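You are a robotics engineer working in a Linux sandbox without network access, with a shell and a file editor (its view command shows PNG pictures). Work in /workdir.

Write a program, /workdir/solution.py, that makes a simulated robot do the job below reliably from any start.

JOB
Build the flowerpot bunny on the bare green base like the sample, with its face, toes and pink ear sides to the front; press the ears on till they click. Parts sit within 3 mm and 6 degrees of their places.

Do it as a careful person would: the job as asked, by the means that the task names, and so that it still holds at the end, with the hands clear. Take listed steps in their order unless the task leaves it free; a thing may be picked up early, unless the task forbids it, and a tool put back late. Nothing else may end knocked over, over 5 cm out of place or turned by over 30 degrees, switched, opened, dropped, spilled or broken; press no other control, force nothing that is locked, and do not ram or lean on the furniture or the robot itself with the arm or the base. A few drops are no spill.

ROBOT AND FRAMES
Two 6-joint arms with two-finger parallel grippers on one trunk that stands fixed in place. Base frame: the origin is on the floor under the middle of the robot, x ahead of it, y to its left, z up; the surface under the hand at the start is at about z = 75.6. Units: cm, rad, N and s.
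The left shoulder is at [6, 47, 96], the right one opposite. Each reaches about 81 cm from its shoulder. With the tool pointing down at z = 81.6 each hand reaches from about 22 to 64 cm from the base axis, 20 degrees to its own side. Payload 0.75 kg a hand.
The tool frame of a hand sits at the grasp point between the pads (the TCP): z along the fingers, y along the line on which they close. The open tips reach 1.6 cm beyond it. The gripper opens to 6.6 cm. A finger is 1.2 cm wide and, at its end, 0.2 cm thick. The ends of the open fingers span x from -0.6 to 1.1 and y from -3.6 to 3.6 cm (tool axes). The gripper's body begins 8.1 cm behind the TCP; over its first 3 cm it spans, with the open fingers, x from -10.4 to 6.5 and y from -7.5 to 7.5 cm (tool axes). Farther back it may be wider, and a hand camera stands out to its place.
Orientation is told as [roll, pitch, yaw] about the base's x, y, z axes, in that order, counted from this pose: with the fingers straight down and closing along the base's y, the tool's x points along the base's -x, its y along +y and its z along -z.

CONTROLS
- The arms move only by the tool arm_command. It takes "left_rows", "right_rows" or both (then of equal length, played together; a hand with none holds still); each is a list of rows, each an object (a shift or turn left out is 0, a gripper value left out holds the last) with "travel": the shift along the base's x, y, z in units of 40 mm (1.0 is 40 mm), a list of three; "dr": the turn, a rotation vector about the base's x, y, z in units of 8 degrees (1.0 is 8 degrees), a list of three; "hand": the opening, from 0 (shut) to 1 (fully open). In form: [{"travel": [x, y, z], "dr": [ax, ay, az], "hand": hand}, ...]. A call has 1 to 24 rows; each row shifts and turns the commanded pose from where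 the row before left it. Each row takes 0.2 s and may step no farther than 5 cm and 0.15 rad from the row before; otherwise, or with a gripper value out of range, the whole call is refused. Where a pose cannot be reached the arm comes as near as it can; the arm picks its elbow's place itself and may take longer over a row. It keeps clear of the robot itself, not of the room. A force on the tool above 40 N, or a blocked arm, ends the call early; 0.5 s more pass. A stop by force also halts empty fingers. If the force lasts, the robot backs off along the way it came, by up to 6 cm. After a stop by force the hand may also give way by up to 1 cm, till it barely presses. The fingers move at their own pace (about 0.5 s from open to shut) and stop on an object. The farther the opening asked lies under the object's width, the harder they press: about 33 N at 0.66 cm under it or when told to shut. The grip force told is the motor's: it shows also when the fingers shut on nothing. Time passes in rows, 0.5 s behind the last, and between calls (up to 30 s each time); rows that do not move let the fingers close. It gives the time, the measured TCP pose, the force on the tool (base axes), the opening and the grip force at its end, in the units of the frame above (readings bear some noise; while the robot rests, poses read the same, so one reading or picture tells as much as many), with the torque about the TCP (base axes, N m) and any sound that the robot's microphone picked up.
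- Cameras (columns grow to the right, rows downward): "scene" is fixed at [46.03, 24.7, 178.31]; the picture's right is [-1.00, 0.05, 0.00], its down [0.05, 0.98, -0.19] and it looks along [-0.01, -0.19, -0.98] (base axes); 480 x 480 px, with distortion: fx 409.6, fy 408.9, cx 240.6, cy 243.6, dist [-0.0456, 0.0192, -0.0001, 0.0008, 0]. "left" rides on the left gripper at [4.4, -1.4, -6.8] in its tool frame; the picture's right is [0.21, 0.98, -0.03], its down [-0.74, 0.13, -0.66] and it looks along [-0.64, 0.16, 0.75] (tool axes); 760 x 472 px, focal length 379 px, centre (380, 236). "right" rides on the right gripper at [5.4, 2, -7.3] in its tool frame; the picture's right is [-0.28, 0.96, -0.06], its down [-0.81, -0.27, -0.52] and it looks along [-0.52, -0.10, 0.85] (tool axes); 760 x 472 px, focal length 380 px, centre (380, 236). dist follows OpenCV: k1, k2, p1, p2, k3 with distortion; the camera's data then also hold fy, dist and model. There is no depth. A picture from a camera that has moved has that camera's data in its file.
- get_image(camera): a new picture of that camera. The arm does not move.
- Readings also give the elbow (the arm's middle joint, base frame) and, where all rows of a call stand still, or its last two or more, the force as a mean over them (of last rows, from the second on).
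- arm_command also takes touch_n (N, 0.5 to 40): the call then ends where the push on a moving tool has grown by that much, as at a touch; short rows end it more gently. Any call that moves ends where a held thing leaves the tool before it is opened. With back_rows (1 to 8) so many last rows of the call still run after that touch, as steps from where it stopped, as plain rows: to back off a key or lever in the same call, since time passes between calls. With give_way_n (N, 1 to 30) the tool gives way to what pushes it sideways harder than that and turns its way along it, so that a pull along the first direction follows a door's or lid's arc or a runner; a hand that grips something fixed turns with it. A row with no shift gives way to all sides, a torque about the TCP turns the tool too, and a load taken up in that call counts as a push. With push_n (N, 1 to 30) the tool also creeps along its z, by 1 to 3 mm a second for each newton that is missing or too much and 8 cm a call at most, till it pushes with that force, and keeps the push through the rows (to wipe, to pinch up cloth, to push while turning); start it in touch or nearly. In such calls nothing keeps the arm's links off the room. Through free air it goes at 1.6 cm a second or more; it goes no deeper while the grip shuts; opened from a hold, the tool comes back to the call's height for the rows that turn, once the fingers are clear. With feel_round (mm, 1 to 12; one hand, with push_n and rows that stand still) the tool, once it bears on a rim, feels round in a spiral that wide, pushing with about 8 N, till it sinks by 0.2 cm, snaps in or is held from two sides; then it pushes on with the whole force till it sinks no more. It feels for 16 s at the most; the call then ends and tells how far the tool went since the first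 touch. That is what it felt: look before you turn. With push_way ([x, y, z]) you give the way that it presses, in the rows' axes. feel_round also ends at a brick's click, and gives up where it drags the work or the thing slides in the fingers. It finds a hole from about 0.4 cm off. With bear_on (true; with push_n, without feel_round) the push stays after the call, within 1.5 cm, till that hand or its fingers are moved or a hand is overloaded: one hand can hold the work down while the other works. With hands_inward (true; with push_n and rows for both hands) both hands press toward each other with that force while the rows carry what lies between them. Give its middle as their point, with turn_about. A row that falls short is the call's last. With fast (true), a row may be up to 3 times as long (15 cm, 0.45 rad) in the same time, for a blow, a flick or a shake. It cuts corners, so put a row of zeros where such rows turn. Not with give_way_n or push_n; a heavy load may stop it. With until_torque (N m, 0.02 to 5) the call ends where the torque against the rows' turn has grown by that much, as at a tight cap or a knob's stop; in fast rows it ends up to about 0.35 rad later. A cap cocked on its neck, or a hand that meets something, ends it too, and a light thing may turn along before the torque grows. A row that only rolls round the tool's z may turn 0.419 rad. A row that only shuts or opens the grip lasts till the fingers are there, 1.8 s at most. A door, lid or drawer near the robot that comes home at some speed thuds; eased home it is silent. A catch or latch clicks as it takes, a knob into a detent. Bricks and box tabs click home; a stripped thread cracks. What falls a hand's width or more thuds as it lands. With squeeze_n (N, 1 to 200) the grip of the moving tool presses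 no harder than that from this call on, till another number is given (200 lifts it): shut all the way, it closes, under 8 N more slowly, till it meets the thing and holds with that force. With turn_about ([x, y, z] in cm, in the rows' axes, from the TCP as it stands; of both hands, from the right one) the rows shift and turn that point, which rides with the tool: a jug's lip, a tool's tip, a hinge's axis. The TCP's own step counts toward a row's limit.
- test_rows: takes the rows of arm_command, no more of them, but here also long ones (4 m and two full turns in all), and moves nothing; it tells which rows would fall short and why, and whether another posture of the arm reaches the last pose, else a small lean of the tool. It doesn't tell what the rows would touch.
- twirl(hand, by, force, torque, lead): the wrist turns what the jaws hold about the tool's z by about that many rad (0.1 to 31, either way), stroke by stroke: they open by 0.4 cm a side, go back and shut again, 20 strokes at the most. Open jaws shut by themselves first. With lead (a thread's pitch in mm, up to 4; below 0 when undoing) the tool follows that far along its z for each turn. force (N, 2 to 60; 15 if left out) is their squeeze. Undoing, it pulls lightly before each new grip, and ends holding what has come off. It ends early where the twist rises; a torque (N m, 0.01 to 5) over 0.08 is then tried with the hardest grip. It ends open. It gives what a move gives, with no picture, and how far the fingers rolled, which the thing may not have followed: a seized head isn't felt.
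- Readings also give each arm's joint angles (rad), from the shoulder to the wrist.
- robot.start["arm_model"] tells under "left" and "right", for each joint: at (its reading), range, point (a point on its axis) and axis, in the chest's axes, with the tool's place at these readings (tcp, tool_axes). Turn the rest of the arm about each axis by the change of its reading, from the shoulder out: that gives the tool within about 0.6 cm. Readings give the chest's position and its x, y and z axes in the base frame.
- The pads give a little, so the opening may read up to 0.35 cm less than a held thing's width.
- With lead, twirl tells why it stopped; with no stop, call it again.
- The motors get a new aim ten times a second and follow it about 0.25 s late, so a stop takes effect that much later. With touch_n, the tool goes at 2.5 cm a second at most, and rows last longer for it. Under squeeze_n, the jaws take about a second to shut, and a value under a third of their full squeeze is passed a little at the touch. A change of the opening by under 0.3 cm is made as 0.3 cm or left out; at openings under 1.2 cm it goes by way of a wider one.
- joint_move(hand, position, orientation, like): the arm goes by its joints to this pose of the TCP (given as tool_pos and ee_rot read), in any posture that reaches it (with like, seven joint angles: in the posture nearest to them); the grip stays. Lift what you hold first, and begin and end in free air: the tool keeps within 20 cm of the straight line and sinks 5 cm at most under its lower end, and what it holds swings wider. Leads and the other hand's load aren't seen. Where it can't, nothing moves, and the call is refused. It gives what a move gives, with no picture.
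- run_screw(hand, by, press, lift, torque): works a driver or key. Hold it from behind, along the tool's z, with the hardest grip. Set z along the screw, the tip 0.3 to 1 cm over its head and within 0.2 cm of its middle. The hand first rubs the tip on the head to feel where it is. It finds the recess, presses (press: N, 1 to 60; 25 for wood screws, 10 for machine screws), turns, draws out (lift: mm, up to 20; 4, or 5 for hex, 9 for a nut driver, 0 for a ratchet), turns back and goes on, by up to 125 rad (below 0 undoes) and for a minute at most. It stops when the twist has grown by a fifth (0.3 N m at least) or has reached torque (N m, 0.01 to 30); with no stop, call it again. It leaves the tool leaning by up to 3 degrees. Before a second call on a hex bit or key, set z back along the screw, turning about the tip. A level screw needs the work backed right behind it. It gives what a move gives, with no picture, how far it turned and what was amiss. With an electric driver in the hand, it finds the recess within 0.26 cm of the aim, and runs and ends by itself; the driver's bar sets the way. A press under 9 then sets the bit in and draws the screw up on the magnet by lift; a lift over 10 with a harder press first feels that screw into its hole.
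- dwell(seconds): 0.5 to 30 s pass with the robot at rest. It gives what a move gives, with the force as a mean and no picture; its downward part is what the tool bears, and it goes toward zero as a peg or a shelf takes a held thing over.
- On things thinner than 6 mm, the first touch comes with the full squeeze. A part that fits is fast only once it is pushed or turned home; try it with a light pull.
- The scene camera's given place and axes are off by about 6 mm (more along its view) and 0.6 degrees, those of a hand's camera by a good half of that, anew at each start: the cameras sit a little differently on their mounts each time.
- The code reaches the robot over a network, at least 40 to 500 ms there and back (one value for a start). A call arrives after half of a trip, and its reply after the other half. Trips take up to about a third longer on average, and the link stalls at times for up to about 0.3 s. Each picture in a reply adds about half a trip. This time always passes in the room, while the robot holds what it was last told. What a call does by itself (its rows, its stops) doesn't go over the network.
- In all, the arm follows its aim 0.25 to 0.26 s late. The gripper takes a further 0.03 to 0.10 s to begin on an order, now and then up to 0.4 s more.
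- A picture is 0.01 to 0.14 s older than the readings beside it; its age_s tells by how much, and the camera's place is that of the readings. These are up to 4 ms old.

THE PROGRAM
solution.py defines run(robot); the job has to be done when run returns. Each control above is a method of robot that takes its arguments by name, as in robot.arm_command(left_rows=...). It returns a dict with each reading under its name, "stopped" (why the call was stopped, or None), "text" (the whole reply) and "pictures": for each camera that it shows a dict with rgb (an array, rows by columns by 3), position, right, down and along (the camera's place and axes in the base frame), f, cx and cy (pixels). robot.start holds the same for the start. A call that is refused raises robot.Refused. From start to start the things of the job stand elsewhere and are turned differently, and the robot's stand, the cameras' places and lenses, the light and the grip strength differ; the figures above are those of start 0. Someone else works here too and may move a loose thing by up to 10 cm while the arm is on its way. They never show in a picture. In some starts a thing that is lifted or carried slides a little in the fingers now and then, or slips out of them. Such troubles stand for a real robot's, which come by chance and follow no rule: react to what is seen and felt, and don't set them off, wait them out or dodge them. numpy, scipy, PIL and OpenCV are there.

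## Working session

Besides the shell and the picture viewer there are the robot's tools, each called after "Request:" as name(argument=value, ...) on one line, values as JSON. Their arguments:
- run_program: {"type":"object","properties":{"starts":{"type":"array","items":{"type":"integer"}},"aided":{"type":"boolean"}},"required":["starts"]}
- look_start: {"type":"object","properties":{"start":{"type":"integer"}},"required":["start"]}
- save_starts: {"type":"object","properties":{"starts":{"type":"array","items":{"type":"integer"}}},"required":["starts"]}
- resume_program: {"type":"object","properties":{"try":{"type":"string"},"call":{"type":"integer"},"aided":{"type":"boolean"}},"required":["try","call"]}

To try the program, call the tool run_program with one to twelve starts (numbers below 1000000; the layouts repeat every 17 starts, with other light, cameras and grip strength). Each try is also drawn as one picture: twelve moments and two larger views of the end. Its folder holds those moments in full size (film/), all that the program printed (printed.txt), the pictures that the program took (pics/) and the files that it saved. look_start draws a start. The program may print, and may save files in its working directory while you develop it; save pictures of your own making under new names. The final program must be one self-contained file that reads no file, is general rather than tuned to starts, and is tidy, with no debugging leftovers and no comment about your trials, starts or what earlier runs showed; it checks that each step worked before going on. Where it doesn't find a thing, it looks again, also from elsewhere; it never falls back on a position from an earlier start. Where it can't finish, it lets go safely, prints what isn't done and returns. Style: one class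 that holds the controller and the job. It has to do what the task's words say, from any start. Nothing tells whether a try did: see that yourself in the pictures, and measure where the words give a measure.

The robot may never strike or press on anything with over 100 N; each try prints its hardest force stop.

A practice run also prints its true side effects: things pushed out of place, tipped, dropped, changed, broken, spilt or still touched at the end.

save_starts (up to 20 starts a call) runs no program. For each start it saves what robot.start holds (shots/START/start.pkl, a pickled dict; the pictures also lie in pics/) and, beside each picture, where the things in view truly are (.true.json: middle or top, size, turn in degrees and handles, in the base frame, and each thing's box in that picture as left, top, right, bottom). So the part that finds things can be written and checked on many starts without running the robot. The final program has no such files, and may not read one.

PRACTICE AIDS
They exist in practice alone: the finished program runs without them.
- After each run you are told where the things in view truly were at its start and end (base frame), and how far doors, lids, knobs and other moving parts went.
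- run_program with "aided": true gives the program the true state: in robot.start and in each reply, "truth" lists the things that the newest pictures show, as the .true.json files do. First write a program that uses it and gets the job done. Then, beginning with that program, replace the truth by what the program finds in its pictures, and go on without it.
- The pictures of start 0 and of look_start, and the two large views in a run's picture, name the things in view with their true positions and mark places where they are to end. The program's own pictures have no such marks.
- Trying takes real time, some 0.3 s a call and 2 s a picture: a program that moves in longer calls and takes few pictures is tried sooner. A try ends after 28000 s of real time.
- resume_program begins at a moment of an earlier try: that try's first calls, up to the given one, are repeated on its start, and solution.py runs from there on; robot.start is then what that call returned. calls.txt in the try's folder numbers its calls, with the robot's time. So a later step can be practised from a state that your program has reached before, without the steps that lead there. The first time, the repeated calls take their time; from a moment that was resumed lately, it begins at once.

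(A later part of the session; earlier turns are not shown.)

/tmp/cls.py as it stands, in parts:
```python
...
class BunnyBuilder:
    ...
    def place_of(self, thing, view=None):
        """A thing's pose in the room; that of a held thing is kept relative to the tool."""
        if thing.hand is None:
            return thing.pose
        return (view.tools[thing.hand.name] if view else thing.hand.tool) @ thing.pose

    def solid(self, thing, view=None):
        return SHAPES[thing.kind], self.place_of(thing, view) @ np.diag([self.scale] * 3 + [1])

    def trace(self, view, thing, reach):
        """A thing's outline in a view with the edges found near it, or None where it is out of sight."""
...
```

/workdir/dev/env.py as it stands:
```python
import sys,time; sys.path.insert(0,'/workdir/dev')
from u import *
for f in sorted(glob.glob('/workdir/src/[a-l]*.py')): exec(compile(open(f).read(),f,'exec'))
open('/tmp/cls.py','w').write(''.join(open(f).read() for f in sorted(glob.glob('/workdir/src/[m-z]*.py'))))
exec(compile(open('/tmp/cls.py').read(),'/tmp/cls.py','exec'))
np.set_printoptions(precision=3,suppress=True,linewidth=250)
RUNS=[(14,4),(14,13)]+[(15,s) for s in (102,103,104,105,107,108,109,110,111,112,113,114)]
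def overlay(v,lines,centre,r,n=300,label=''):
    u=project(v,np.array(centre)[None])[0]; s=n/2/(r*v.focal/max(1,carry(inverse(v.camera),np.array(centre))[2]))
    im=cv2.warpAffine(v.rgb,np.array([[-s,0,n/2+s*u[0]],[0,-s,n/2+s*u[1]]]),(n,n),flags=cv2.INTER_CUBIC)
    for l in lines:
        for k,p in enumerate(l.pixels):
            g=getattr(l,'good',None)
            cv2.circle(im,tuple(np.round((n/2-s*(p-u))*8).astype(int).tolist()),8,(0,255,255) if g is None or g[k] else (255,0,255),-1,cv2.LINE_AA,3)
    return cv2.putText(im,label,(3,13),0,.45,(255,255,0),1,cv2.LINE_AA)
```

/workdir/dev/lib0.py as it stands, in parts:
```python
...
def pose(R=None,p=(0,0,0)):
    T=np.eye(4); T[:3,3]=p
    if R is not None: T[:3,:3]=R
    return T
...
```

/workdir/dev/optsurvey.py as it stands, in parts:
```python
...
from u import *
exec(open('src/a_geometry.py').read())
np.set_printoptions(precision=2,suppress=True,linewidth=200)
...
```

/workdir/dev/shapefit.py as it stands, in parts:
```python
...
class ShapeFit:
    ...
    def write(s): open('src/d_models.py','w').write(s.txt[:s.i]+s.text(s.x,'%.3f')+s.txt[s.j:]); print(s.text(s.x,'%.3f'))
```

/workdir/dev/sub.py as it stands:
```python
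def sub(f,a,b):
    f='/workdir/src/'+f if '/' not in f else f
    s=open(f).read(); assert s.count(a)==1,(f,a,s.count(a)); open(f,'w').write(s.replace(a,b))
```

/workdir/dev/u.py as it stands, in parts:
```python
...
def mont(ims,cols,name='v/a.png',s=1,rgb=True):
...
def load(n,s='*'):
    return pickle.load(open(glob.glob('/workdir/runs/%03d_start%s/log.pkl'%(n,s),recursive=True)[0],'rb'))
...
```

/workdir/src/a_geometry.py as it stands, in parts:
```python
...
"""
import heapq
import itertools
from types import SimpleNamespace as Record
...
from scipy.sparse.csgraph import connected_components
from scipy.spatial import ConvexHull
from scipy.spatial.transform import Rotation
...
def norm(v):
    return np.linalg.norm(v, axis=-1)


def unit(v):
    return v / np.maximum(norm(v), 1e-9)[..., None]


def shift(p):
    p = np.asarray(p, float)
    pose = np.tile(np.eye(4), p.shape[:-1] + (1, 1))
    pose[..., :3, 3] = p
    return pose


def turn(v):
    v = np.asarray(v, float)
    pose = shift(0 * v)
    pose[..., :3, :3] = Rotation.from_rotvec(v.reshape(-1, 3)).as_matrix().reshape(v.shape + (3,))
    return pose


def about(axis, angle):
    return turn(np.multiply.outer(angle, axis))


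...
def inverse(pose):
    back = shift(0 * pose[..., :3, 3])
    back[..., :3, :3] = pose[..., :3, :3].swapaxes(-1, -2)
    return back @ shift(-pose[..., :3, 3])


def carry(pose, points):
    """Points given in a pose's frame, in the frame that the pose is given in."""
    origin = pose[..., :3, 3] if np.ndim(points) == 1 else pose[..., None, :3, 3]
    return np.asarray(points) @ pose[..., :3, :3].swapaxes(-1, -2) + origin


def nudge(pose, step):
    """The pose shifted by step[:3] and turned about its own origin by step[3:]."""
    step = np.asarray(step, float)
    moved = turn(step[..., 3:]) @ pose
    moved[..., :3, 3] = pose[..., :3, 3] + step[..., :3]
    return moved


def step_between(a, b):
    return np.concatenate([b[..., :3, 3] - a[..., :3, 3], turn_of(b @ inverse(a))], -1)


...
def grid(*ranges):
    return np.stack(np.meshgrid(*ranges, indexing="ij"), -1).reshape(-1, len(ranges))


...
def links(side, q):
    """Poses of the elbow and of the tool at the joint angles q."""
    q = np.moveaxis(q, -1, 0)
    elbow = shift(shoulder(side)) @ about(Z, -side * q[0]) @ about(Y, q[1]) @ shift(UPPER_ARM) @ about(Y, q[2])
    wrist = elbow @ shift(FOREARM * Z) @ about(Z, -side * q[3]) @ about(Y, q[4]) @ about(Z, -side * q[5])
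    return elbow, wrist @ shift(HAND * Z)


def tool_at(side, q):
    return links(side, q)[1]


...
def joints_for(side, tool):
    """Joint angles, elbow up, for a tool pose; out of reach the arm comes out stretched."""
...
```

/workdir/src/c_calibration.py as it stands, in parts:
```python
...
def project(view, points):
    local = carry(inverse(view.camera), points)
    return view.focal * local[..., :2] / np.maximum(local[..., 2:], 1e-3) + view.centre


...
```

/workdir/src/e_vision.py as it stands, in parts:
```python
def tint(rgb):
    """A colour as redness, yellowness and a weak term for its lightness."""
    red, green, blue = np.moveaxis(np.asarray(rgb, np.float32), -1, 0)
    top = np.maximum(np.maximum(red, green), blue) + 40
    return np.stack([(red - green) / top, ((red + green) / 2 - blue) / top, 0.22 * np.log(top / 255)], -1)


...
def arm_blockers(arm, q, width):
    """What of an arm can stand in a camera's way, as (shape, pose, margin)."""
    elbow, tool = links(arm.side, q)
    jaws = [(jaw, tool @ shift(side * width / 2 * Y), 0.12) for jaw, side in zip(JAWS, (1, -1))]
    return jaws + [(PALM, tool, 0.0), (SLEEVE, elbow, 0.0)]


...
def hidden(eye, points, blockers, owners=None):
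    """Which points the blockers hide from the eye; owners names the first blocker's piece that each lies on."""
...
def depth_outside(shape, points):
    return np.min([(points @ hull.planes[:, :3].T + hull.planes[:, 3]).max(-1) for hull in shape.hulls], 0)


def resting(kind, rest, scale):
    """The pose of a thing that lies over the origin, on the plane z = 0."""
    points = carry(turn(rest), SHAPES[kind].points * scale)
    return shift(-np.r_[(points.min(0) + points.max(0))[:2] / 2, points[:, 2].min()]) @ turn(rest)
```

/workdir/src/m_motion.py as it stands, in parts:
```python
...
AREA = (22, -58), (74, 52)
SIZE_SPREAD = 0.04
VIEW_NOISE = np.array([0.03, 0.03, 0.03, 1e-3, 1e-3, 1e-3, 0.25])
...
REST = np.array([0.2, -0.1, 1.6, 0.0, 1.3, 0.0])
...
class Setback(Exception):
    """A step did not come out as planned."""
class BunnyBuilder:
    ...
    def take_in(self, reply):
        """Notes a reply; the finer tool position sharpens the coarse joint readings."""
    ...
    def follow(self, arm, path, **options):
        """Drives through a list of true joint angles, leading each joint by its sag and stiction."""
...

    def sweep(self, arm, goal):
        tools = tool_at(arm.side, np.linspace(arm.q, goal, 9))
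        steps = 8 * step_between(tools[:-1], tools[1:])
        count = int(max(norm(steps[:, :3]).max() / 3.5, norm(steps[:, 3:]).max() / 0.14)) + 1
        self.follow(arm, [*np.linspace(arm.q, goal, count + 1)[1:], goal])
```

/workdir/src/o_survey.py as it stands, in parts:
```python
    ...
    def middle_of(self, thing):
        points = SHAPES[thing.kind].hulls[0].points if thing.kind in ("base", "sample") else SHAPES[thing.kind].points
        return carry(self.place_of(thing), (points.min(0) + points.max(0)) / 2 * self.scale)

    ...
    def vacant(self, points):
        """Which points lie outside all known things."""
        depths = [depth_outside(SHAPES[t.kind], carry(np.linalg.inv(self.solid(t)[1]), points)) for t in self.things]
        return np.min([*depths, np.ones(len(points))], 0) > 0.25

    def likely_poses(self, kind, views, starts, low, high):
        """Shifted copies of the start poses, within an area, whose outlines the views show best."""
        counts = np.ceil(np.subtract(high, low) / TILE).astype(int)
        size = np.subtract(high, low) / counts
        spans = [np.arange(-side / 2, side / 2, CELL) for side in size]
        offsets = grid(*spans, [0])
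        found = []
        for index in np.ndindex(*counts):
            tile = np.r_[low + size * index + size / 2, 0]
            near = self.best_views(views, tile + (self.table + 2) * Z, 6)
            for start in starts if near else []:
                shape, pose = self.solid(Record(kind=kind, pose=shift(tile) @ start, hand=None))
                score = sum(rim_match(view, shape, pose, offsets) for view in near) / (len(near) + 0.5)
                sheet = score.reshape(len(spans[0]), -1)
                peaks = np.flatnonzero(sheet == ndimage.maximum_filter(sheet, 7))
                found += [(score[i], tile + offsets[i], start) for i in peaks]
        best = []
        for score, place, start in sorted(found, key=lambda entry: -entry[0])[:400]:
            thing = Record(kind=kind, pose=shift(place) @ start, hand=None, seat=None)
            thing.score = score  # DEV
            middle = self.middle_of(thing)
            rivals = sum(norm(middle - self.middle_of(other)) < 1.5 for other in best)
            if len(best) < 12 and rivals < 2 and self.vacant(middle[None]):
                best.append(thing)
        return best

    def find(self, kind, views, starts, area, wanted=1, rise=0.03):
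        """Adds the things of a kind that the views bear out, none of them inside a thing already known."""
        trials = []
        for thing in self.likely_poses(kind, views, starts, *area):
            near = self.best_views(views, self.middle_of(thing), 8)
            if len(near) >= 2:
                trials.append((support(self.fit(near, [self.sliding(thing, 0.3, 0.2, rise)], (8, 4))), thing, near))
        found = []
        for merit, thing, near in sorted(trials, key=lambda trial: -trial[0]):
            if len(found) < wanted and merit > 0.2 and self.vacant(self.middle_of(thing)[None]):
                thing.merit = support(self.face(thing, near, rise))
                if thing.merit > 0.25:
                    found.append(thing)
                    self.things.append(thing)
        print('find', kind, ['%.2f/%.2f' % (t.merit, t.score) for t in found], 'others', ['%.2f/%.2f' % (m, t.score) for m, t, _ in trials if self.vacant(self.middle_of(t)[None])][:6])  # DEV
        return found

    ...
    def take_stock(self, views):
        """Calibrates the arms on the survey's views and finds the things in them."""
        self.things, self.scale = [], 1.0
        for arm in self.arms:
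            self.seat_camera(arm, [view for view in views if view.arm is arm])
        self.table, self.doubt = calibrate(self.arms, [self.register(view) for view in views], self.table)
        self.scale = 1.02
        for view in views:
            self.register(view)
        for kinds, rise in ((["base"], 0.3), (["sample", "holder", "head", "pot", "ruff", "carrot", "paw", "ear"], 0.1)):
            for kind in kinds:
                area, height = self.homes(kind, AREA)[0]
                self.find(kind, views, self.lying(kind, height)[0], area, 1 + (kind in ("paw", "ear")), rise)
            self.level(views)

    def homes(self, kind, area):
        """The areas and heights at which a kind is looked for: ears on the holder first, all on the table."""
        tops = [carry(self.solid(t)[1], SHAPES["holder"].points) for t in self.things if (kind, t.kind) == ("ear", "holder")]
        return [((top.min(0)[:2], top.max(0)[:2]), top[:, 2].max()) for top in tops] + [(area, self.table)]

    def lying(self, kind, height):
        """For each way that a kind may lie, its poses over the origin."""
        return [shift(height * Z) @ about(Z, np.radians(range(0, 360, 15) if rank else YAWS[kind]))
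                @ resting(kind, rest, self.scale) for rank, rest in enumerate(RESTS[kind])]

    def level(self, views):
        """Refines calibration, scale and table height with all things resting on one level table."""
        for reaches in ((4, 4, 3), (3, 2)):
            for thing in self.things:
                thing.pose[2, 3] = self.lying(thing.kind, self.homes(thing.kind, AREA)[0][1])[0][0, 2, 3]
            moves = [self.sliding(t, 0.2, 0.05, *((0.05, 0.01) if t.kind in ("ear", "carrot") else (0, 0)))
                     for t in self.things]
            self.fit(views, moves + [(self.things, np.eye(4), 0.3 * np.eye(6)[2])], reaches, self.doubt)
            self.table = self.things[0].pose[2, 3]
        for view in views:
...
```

View /workdir/v/a.png

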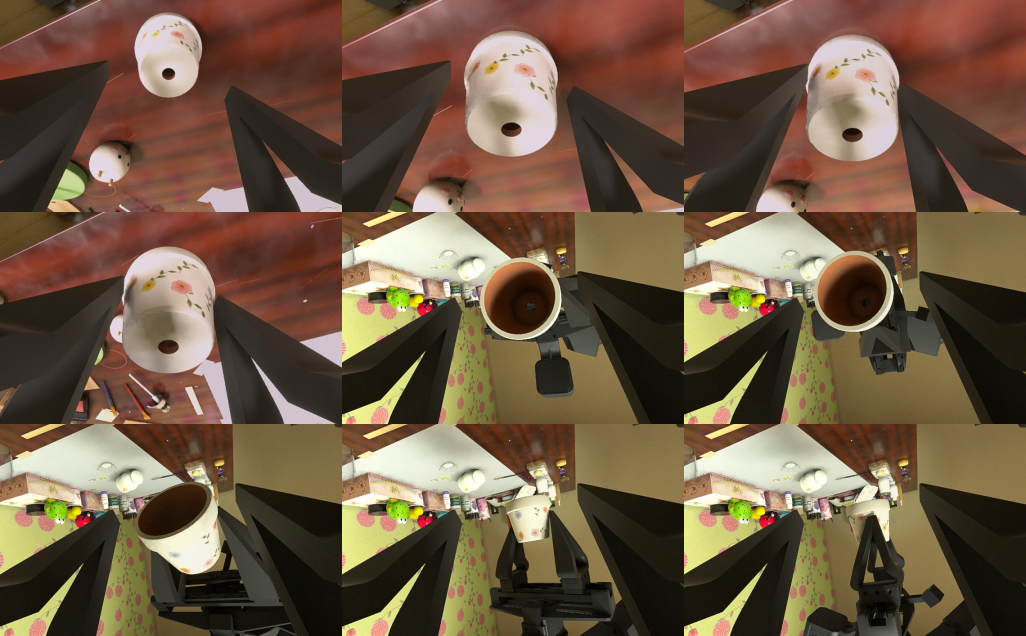

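```bash
cd /workdir && cat > src/f_grips.py <<'E'


# ---------------------------------------------------------------- grips and the room that a hand needs
# A ball is (x, y, z, radius, the gap that it likes to keep).

def finger_balls():
    depth, across = grid([0.1, 0.45, 0.85, 1.35, 2, 2.8, 3.8, 5, 6.4, 7.6], [0, 0.5, 1]).T
    radius = 0.1 + 0.16 * depth
    x = (1 - across) * (-0.1 - 0.25 * depth) + across * (0.73 + 0.07 * depth)
    return np.c_[x, 0.1 + 0.26 * depth, 1.66 - depth, radius, 0.1 + 0.17 * depth]


FINGER_BALLS = finger_balls()
PALM_BALLS = np.vstack([grid([-1.8, 1.1], np.linspace(-6, 6, 7), [-8.4], [2.0], [1.5]),
                        grid([-0.7], [0], [-12, -15, -18, -21], [3.7], [1.5]),
                        grid([-5.5, -8, -10.2], [-0.8, 0.8], [-11.3], [2.5], [1.5]),
                        grid([3.5, 5.5], [0], [-10], [1.6], [1.5])])
PINCH = np.array([0.31, 0, 1.16])
# Where each kind may be pinched: (height on its axis, turn of the closing line from y, width, drawback).
PINCHES = {"paw": [(0.9, 90, 2.22, 0), (0.9, 0, 3.24, 0.5)], "ear": [(3.2, 0, 0.92, 0), (3.2, 90, 1.73, 1.5)],
           "pot": [(3.0, a, 4.6, 0) for a in range(0, 180, 15)], "ruff": [(0.82, a, 4.8, 0) for a in range(0, 180, 15)],
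           "head": [(1.9, a, 4.95, 0) for a in range(0, 180, 15)], "carrot": [(3.5, 90, 1.5, 0)]}
ROUND_KINDS = ("pot", "ruff", "carrot")


def hand_balls(arm, width):
    camera = np.r_[carry(nudge(arm.bracket, arm.error[6:]), -0.9 * Z), 1.6, 1.5]
    finger = FINGER_BALLS + [0, width / 2, 0, 0, 0]
    return np.vstack([finger, finger * [1, -1, 1, 1, 1], PALM_BALLS, camera])


def grips_for(kind, scale):
    """Tool poses in the frame of a thing, with the width and the drawback of each."""
    leans = about(Y, np.radians(np.arange(0, 360, 10)))
    poses = [shift(z * scale * Z) @ about(Z, np.radians(way + flip)) @ leans @ shift(-PINCH)
             for z, way, _, _ in PINCHES[kind] for flip in (0, 180)]
    _, _, widths, drawbacks = np.repeat(PINCHES[kind], 2 * len(leans), 0).T
    return np.vstack(poses), widths * scale, drawbacks


def strain(q):
    """How badly a posture suits fine work: nearly stretched or folded, the wrist straight or at its stops."""
    ease = np.maximum(0, np.maximum([-1.2, -0.6, 1.1, -2.2, 0.65, -2.5] - q, q - [1.8, 0.9, 2.0, 2.2, 1.7, 2.5]))
    return np.where((ease < [0.3, 0.25, 0.5, 0.5, 0.35, 0.35]).all(-1), 6 * (ease ** 2).sum(-1), np.inf)


def crowding(gaps, wishes):
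    """The cost of the tightest of some gaps, given the gap that each ball likes to keep."""
    tightness = np.maximum(0, (wishes - gaps) / (wishes + 0.1)).max(-1)
    return np.where(tightness < 1, 2 * tightness ** 2, 100 * tightness)
E
cat > src/p_planning.py <<'E'

    # ------------------------------------------------------------ planning

    def other(self, arm):
        return self.arms[arm is self.arms[0]]

    def cramp(self, poses, balls, ignored):
        """The cost of balls that ride on each of some poses coming close to the table or to the things on it."""
        centres = carry(poses, balls[:, :3])
        gaps = centres[..., 2] - self.table
        for thing in self.things:
            if thing.hand is None and thing is not ignored:
                shape = SHAPES[thing.kind]
                local = carry(inverse(thing.pose), centres) / self.scale
                near = (np.maximum(shape.points.min(0) - local, local - shape.points.max(0)).max(-1)
                        < balls[:, 3] + balls[:, 4])
                gaps[near] = np.minimum(gaps[near], self.scale * depth_outside(shape, local[near]))
        return crowding(gaps - balls[:, 3], balls[:, 4])

    def clash(self, arm, q, other_q):
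        """The cost of an arm's postures coming close to the other arm."""
        def spine(side, angles):
            elbow, tool = links(side, angles)
            return np.concatenate([carry(tool, HAND_SPINE), carry(elbow, np.outer([8, 16, 24], Z))], -2)
        gaps = norm(spine(arm.side, q)[..., None, :] - spine(-arm.side, other_q)).min(-1)
        return crowding(gaps - 9, 4.0)

    def grip_cost(self, arm, tools, widths, thing):
        """The cost of holding a thing at each of some tool poses, with the fingers opened to some widths."""
        upright, level = -tools[..., 2, 2], abs(tools[..., 2, 1])
        cost = np.where((upright > 0.1) & (level < 0.2), 0.6 * (1 - upright) + 3 * level, np.inf)
        able = np.isfinite(cost)
        cost[able] += strain(joints_for(arm.side, tools[able]))
        for width in np.unique(widths):
            able = np.isfinite(cost) & (widths == width)
            cost[able] += self.cramp(tools[able], hand_balls(arm, min(width, OPEN)), thing)
            cost[able] += 0.3 * strain(joints_for(arm.side, shift(5 * Z) @ tools[able]))
        return cost

    def seat_poses(self, seat):
        """The poses that a thing may have in its seat."""
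        kind = SEATS[seat][0]
        return self.seat_pose(seat) @ about(Z, np.radians(range(0, 360, 15 if kind in ROUND_KINDS else 360)))

    def stopovers(self, thing):
        """Poses on bare spots of the table where a thing can be put down for a new grip."""
        others = np.vstack([carry(self.solid(t)[1], SHAPES[t.kind].points[::2]) for t in self.things if t is not thing])
        room = KDTree(others[:, :2]).query(self.bare[:, :2])[0]
        spots = []
        for index in np.argsort(-np.minimum(room, 7) - 0.1 * self.bare[:, 2]):
            if room[index] > 4 and all(norm(self.bare[index, :2] - spot) > 7 for spot in spots):
                spots.append(self.bare[index, :2])
        rests = [resting(thing.kind, rest, self.scale) for rest in RESTS[thing.kind][:1]]
        places = shift(np.c_[np.reshape(spots[:12], (-1, 2)), np.full(len(spots[:12]), self.table)])
        return (places[:, None, None] @ about(Z, np.radians(range(0, 360, 15)))[:, None] @ rests).reshape(-1, 4, 4)

    def plan(self, thing, seat):
        """The cheapest first grip on a thing's way to its seat, and what remains to pay from each later pose."""
        grips, widths, drawbacks = grips_for(thing.kind, self.scale)
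        goals = self.seat_poses(seat)
        poses = np.vstack([goals, self.stopovers(thing), self.place_of(thing)[None]])
        final = (np.arange(len(poses)) < len(goals))[:, None]
        costs = np.array([self.grip_cost(arm, poses[:, None] @ grips, widths + np.where(final, 0.5, 1.0), thing)
                          for arm in self.arms])
        costs = (costs + drawbacks) * np.where(final, 2, 1)
        left = np.where(final[:, 0], 0, np.inf)
        for _ in range(4):
            total = costs + (costs + left[:, None])[:, :-1].min(1, keepdims=True) + REGRIP
            left = np.minimum(left, total.min((0, 2)))
        side, grip = np.unravel_index(total[:, -1].argmin(), total[:, -1].shape)
        return Record(arm=self.arms[side], grip=grips[grip], width=widths[grip], cost=left[-1],
                      poses=poses[:-1], left=left[:-1])

    def viewpoint(self, arm, marks, other_q, eyes=()):
        """Joint angles from which an arm's camera sees some marks (point, thing) well, and not as other eyes do."""
        count, target = 3000, np.mean([point for point, _ in marks], 0)
        swing, dip, roll, distance, right, down = self.random.uniform(
            [-np.pi, 0.3, -np.pi, 14, -0.45, -0.3], [np.pi, 1.12, np.pi, 34, 0.45, 0.15], (count, 6)).T
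        cameras = (shift(target) @ about(Z, swing) @ about(Y, np.pi - dip) @ shift(-np.outer(distance, Z))
                   @ about(Z, roll) @ turn(np.c_[down, -right, 0 * down]))
        tools = cameras @ inverse(nudge(arm.bracket, arm.error[6:]))
        q = joints_for(arm.side, tools)
        sights = [cameras[:, :3, 3] - target, *[np.tile(eye - target, (count, 1)) for eye in eyes]]
        known = sum((np.eye(3) - unit(s)[:, None] * unit(s)[..., None]) / np.maximum(norm(s), 15)[:, None, None] ** 2
                    for s in sights) + np.diag([1e-5, 1e-5, 3e-4])
        cost = np.sqrt(np.linalg.inv(known).trace(axis1=1, axis2=2)) / 15 + 0.2 * strain(q) + 0.05 * norm(q - arm.q)
        best = np.argsort(cost)[:250]
        cost = cost[best] + self.cramp(tools[best], self.travel_balls(arm, 2.5), None)
        cost += np.max([self.clash(arm, q[best], angles) for angles in other_q], 0)
        rival = arm_blockers(self.other(arm), other_q[0], self.other(arm).width)
        stage = Record(tools={self.other(arm).name: tool_at(-arm.side, other_q[0])})
        least, choice = 50, None
        for price, index in sorted(zip(cost, best)):
            if price < least:
                for point, owner in marks:
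                    blockers = [(*self.solid(t, stage), 0.1) for t in self.things if t is not owner]
                    blockers += rival + arm_blockers(arm, q[index], arm.width)[:2]
                    price += 3 * hidden(cameras[index, :3, 3], point + CLOUD, blockers).mean() / len(marks)
                least, choice = min((least, choice), (price, index), key=lambda pair: pair[0])
        if choice is None:
            raise Setback(f"the {arm.name} camera has no view of the work")
        print('  viewpoint %.2f dist %.0f dip %.0f' % (least, distance[choice], np.degrees(dip[choice])))  # DEV
        return q[choice]

    def travel_balls(self, arm, gap):
        """The balls of a hand and of what it holds, each wishing for a wide gap."""
        balls = hand_balls(arm, arm.width)
        if arm.load:
            points = np.vstack([hull.points[::1 + len(hull.points) // 30] for hull in SHAPES[arm.load.kind].hulls])
            balls = np.vstack([balls, np.c_[carry(arm.load.pose, points * self.scale), np.zeros((len(points), 2))]])
        return np.c_[balls[:, :4], np.full(len(balls), gap)]

    def route(self, arm, goal):
        """The cheapest of some ways through joint space, as its cost and its corners."""
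        lift, balls = np.array([0, -1, 0.3, 0, 0.3, 0]), self.travel_balls(arm, 2.5)
        ways = [[]] + [[arm.q + h * lift, goal + h * lift] for h in (0.08, 0.16, 0.26, 0.38, 0.5)]
        ways += [[arm.q + h * lift, (arm.q + goal + REST) / 3 + 0.3 * lift + self.random.normal(0, 0.2, 6), goal + h * lift]
                 for h in np.linspace(0, 0.4, 12)]
        priced = []
        for way in ways:
            corners = np.array([arm.q, *way, goal])
            q = np.vstack([joint_steps(arm.side, a, b, 1.5) for a, b in zip(corners, corners[1:])])
            tight = self.cramp(tool_at(arm.side, q), balls, None) + self.clash(arm, q, self.other(arm).q)
            priced.append((0.04 * len(q) + tight.sum() + 100 * np.isinf(strain(corners[2:-2])).sum(), corners))
            if tight.sum() < 0.2:
                break
        return min(priced, key=lambda pair: pair[0])

    def travel(self, arm, goal):
        """Takes an arm to some joint angles, clear of all that is known; the other arm makes way if it must."""
        cost, corners = self.route(arm, goal)
        if cost > 30 and norm(self.other(arm).q - REST) > 0.2 and goal is not REST:
            self.travel(self.other(arm), REST)
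            cost, corners = self.route(arm, goal)
        print('  travel', arm.name, 'cost %.1f' % cost, len(corners), goal.round(2))  # DEV
        if cost > 100:
            raise Setback(f"the {arm.name} arm has no free way")
        self.follow(arm, [*np.vstack([joint_steps(arm.side, a, b, 2.5) for a, b in zip(corners, corners[1:])]), goal])
E
python3 - <<'E'
import sys; sys.path.insert(0,'/workdir/dev')
from sub import sub
sub('a_geometry.py','import ConvexHull','import ConvexHull, KDTree')
sub('a_geometry.py','import heapq\n','')
open('/workdir/src/a_geometry.py','a').write('''

def joint_steps(side, start, goal, stride):
    """Even steps through joint space, each moving the tool by a stride at most."""
    tools = tool_at(side, np.linspace(start, goal, 9))
    steps = 8 * step_between(tools[:-1], tools[1:])
    return np.linspace(start, goal, int(max(norm(steps[:, :3]).max() / stride, norm(steps[:, 3:]).max() / 0.14)) + 2)[1:]
''')
s=open('/workdir/src/m_motion.py').read()
s=s[:s.index('    def sweep')]+'''    def glide(self, arm, goal, stride=1.5, **options):
        """Moves the tool straight to a pose."""
        step = step_between(arm.tool, goal)
        count = int(max(norm(step[:3]) / stride, norm(step[3:]) / 0.08)) + 1
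        path = joints_for(arm.side, nudge(arm.tool, np.outer(np.arange(1, count + 1) / count, step)))
        if path[:, 2].min() < 0.3 or abs(np.diff([arm.q, *path], axis=0)).max() > 1:
            raise Setback(f"the {arm.name} arm cannot reach straight on")
        self.follow(arm, [*path, path[-1]][:2 * count - 1], **options)
        return path[-1] - arm.q

    def creep(self, arm, goal, tolerance=0.1, point=PINCH, tries=5):
        """Glides to a pose in free air, again and again, learning the joints' sag, till a tool point is there."""
        for attempt in range(tries):
            arm.bias += np.clip(0.6 * self.glide(arm, goal), -0.01, 0.01)
            miss = carry(arm.tool, point) - carry(goal, point)
            if norm(miss * [1, 1, 0.5]) < tolerance * (1 + attempt / tries):
                break
        print('  creep', attempt + 1, miss.round(2), (arm.bias * 1e3).round())  # DEV

    def set_fingers(self, arm, width, **options):
        rows = [{"hand": float(np.clip(width / OPEN, 0, 1))}, {}]
        self.take_in(self.robot.arm_command(**{arm.name + "_rows": rows}, **options))
'''
s=s.replace('SIZE_SPREAD =','''OPEN = 6.6
REGRIP = 1.5
CLOUD = 0.5 * np.vstack([np.eye(3), -np.eye(3)])
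HAND_SPINE = np.array([(0, 0, -2), (0, 5, -8), (0, -5, -8), (3, 0, -8), (-8, 0, -11), (0, 0, -14), (0, 0, -20)])
SIZE_SPREAD =''')
open('/workdir/src/m_motion.py','w').write(s)
sub('o_survey.py','''        best = []
        for score, place, start in sorted(found, key=lambda entry: -entry[0])[:400]:''','''        tried = []
        for score, place, start in sorted(found, key=lambda entry: -entry[0])[:600]:''')
sub('o_survey.py','''            rivals = sum(norm(middle - self.middle_of(other)) < 1.5 for other in best)
            if len(best) < 12 and rivals < 2 and self.vacant(middle[None]):
                best.append(thing)
        return best
''','''            if sum(norm(middle - other) < 1.5 for other in tried) < 2 and self.vacant(middle[None]):
                tried.append(middle)
                yield thing
''')
sub('o_survey.py','''        for thing in self.likely_poses(kind, views, starts, *area):
''','''        for thing in itertools.islice(self.likely_poses(kind, views, starts, *area), 40):
            if len(trials) >= 6 and sum(merit > 0.45 for merit, _, _ in trials) >= 2 * wanted - 1:
                break
''')
sub('o_survey.py','''            self.level(views)

''','''            self.level(views)
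        self.bare = self.bare_spots(views)

    def bare_spots(self, views):
        """Spots between the things where the table shows nothing else, as (x, y, distance from all that is odd)."""
        spans = [np.arange(a, b, 0.5) for a, b in zip(*AREA)]
        cells = grid(*spans, [self.table])
        tints = []
        for view in views:
            seen = np.where(view.free[..., None], tint(cv2.blur(view.rgb, (5, 5)) * view.arm.balance), np.nan)
            tints.append(cv2.remap(seen, np.float32(project(view, cells)).reshape(len(spans[0]), -1, 2), None,
                                   cv2.INTER_NEAREST, borderValue=[np.nan] * 3).reshape(-1, 3))
        tints = np.ma.median(np.ma.masked_invalid(tints), 0).filled(9)
        corners = np.vstack([carry(self.solid(t)[1], SHAPES[t.kind].points) for t in self.things])[:, :2]
        inset = -(np.c_[cells[:, :2], np.ones(len(cells))] @ ConvexHull(corners).equations.T).max(1)
        odd = (norm(tints - np.median(tints[inset > 0], 0)) > 0.2) & (KDTree(corners).query(cells[:, :2])[0] > 2.5)
        clear = np.minimum(0.5 * ndimage.distance_transform_edt(~odd.reshape(len(spans[0]), -1)).ravel(), inset + 2)
        self.chart = tints.reshape(len(spans[0]), -1, 3), clear.reshape(len(spans[0]), -1)  # DEV
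        return np.c_[cells[:, :2], clear][clear > 4.5]

''')
E
cat > src/r_job.py <<'E'

    # ------------------------------------------------------------ the job

    def seat_pose(self, seat):
        return self.things[0].pose @ shift(np.multiply(SEATS[seat][1], self.scale))
E
cat > dev/t_plan.py <<'E'
exec(open('dev/env.py').read())
def tilt(T): return np.degrees(np.arccos(-T[2,2]))*np.sign(-T[2,0])
ims=[]
for s in eval(sys.argv[1]):
    b,V=pickle.load(open(f'/tmp/stock_{s}.pkl','rb')); b.bare=b.bare_spots(V); del V
    im=np.uint8(np.clip(128+b.chart[0]*[250,250,300],0,255)); im[b.chart[1]>4.5,2]=255; ims.append(im)
    t0=time.time(); o=[]
    for seat,(kind,_) in enumerate(SEATS):
        t=[t for t in b.things if t.kind==kind and t.seat is None][0]; w=kind[:3]
        for k in range(4):
            p=b.plan(t,seat); w+=' %.1f'%p.cost*(k==0)
            if p.cost>50: break
            c=b.grip_cost(p.arm,p.poses@p.grip,np.where(p.left==0,.5,1)+p.width,t)*np.where(p.left==0,2,1)+p.left; i=c.argmin()
            w+=' %s%.0f>%.0f'%(p.arm.name[0].upper(),tilt(t.pose@p.grip),tilt(p.poses[i]@p.grip))+'y'*(kind in('paw','ear') and p.width>PINCHES[kind][0][2]*1.2); t.pose=p.poses[i]
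            if p.left[i]==0: break
        t.pose=b.seat_pose(seat); t.seat=seat; o.append(w)
    print(s,'t%.0f'%(time.time()-t0),' | '.join(o),flush=True)
mont(ims,3,s=2)
E
OMP_NUM_THREADS=1 /usr/bin/env python3 -c "
import resource,sys; sys.argv=['x','[4,111]']; exec(open('dev/t_plan.py').read()); print(resource.getrusage(0).ru_maxrss/1e3)"
```

```text
Traceback (most recent call last):
  File "<string>", line 2, in <module>
    import resource,sys; sys.argv=['x','[4,111]']; exec(open('dev/t_plan.py').read()); print(resource.getrusage(0).ru_maxrss/1e3)
                                                   ~~~~^^^^^^^^^^^^^^^^^^^^^^^^^^^^^^
  File "<string>", line 14, in <module>
TypeError: can't multiply sequence by non-int of type 'numpy.bool'
```

```bash
cd /workdir && sed -i "s/'y'\*(kind/'y'*bool(kind/" dev/t_plan.py; OMP_NUM_THREADS=1 python3 -c "
import resource,sys; sys.argv=['x','[4,111]']; exec(open('dev/t_plan.py').read()); print(resource.getrusage(0).ru_maxrss/1e3)"
```

```text
4 t12 paw 2.0 R20>20 | paw 7.8 R-30>-30y L-40>-40 | car 240.4 | pot 4.3 R40>40 | ruf 4.4 L40>40 R30>30 | hea 3.3 L20>20 R-30>-30 | ear 1.7 R19>20 | ear 1.9 R29>30
111 t22 paw 3.1 L20>20 R-10>-10 | paw 3.3 L-30>-30y | car 3.8 R-5>-5 R-25>60 | pot 2.0 L40>40 | ruf 2.3 L40>40 | hea 3.3 L0>nan R-30>-30 | ear 2.6 R31>30 | ear 2.3 R41>40
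676.02<string>:2: RuntimeWarning: invalid value encountered in arccos
```

```bash
cd /workdir && cat > /tmp/d.py <<'E'
exec(open('dev/env.py').read())
for n,s in RUNS:
    b,V=pickle.load(open(f'/tmp/stock_{s}.pkl','rb'))
    c=[t for t in b.things if t.kind=='carrot'][0]
    zs=np.array([.5,1.5,2.5,3,3.5,4,4.4]); r=np.interp(zs,[0,1.1,2.46,3.58,4.4],[.36,.36,.645,.755,.73])
    P=carry(c.pose,np.outer(zs,Z)*b.scale)
    g=min([((depth_outside(SHAPES[t.kind],carry(inverse(t.pose),P)/b.scale)-r).round(2).tolist(),t.kind) for t in b.things if t is not c],key=lambda a:min(a[0]))
    print(s,s%17,g if min(g[0])<2.5 else (min(g[0]),g[1]))
E
python3 /tmp/d.py; (OMP_NUM_THREADS=1 python3 dev/t_plan.py "[13,102,103,104,105,107]" > /tmp/o1 2>&1 & OMP_NUM_THREADS=1 python3 dev/t_plan.py "[108,109,110,112,113,114]"; wait; cat /tmp/o1) 2>&1 | grep -v 'arccos'
```

```text
4 4 ([0.97, 0.85, 0.61, 0.55, 0.48, 0.47, 0.47], 'holder')
13 13 (3.85, 'holder')
102 0 (4.53, 'holder')
103 1 (3.34, 'holder')
104 2 (2.99, 'holder')
105 3 (4.11, 'paw')
107 5 (4.21, 'ear')
108 6 (4.47, 'base')
109 7 (3.07, 'holder')
110 8 (3.33, 'ear')
111 9 (6.06, 'base')
112 10 (2.6, 'head')
113 11 (3.84, 'sample')
114 12 (3.9, 'sample')
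108 t16 paw 4.2 L20>20y R0>1 | paw 2.2 R-0>-1 | car 2.2 R36>-49 | pot 1.6 R21>19 | ruf 2.5 L40>41 | hea 2.9 R-30>-29 | ear 1.6 R10>11 | ear 1.6 R-10>-11
109 t18 paw 3.6 L-40>-40 R0>-0 | paw 2.3 R-10>-10 | car 3.1 R35>-50 | pot 1.7 R20>20 | ruf 3.4 L30>30 R-20>-20 | hea 4.7 R30>30 | ear 1.9 R-20>-20 | ear 2.0 R-31>-30
110 t15 paw 3.2 R0>0 L20>20 | paw 3.0 L0>-1 | car 4.0 L25>25 L45>-40 | pot 1.7 L-19>-20 | ruf 1.7 L20>20 | hea 1.7 L20>20 | ear 2.2 L-40>-40 | ear 3.2 R-0>0 L-20>-20
112 t19 paw 3.1 L-0>0 R10>11 | paw 4.1 L-0>0 R10>11 | car 4.7 L-5>-5 R-35>49 | pot 2.8 R40>39 | ruf 1.8 R30>29 | hea 1.6 R-10>-10 | ear 1.6 R-0>1 | ear 2.0 R-10>-10
113 t18 paw 2.4 R30>30 | paw 3.1 L-20>-20 | car 4.4 R5>5 R45>-40 | pot 1.8 L30>30 | ruf 1.8 L30>30 | hea 1.9 L-30>-30 | ear 3.8 R-10>-10 L50>50 | ear 3.6 R-0>0 L-40>-40
114 t20 paw 7.6 R40>40y L-30>-30y | paw 6.2 L-0>0 L10>10 | car 4.0 R26>25 L45>-40 | pot 1.6 L-11>-10 | ruf 1.5 L-10>-10 | hea 1.6 L-10>-10 | ear 3.3 R30>30 L20>20 | ear 3.5 R30>30 L-20>-20
13 t10 paw 6.0 L-40>-40y | paw 3.4 L30>30y | car inf | pot 1.8 L30>31 | ruf 4.3 R50>51 | hea 2.0 L30>31 | ear 3.9 R-19>-20 L-40>-40 | ear 4.2 R49>50 L-40>-40
102 t23 paw 1.8 L-20>-20 | paw 5.1 R30>30 L-10>-10 | car 3.7 R5>5 R45>-40 | pot 1.8 R30>30 | ruf 1.9 L30>30 | hea 1.8 L30>30 | ear 2.6 R30>30 | ear 2.1 R-40>-40
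103 t12 paw 2.6 L-30>-31 | paw 3.5 L-20>-21 | car 115.9 | pot 2.2 L-40>-40 | ruf 2.2 L-40>-40 | hea 2.1 L-40>-40 | ear 4.4 R10>10 R60>60 | ear 3.4 R60>60
104 t16 paw 1.6 L-20>-20 | paw 2.4 L10>10 | car 4.2 R-5>-5 R45>-40 | pot 1.8 L-30>-30 | ruf 1.8 L30>30 | hea 2.4 L50>50 | ear 3.4 R-0>0 R-30>-30 | ear 2.4 R40>40
105 t13 paw 1.6 R-10>-10 | paw 3.6 L30>30y | car 2.7 R35>-50 | pot 2.0 L-41>-41 | ruf 2.1 L40>40 | hea 2.5 L30>31 | ear 2.2 R-20>-20 | ear 2.1 R-30>-30
107 t16 paw 1.8 R30>30 | paw 6.9 R10>10 R-40>-40 | car 2.3 R45>-40 | pot 3.2 L50>50 | ruf 2.7 R-40>-40 | hea 2.7 L50>50 | ear 3.5 R-0>0 R-40>-40 | ear 2.3 R-40>-40
```

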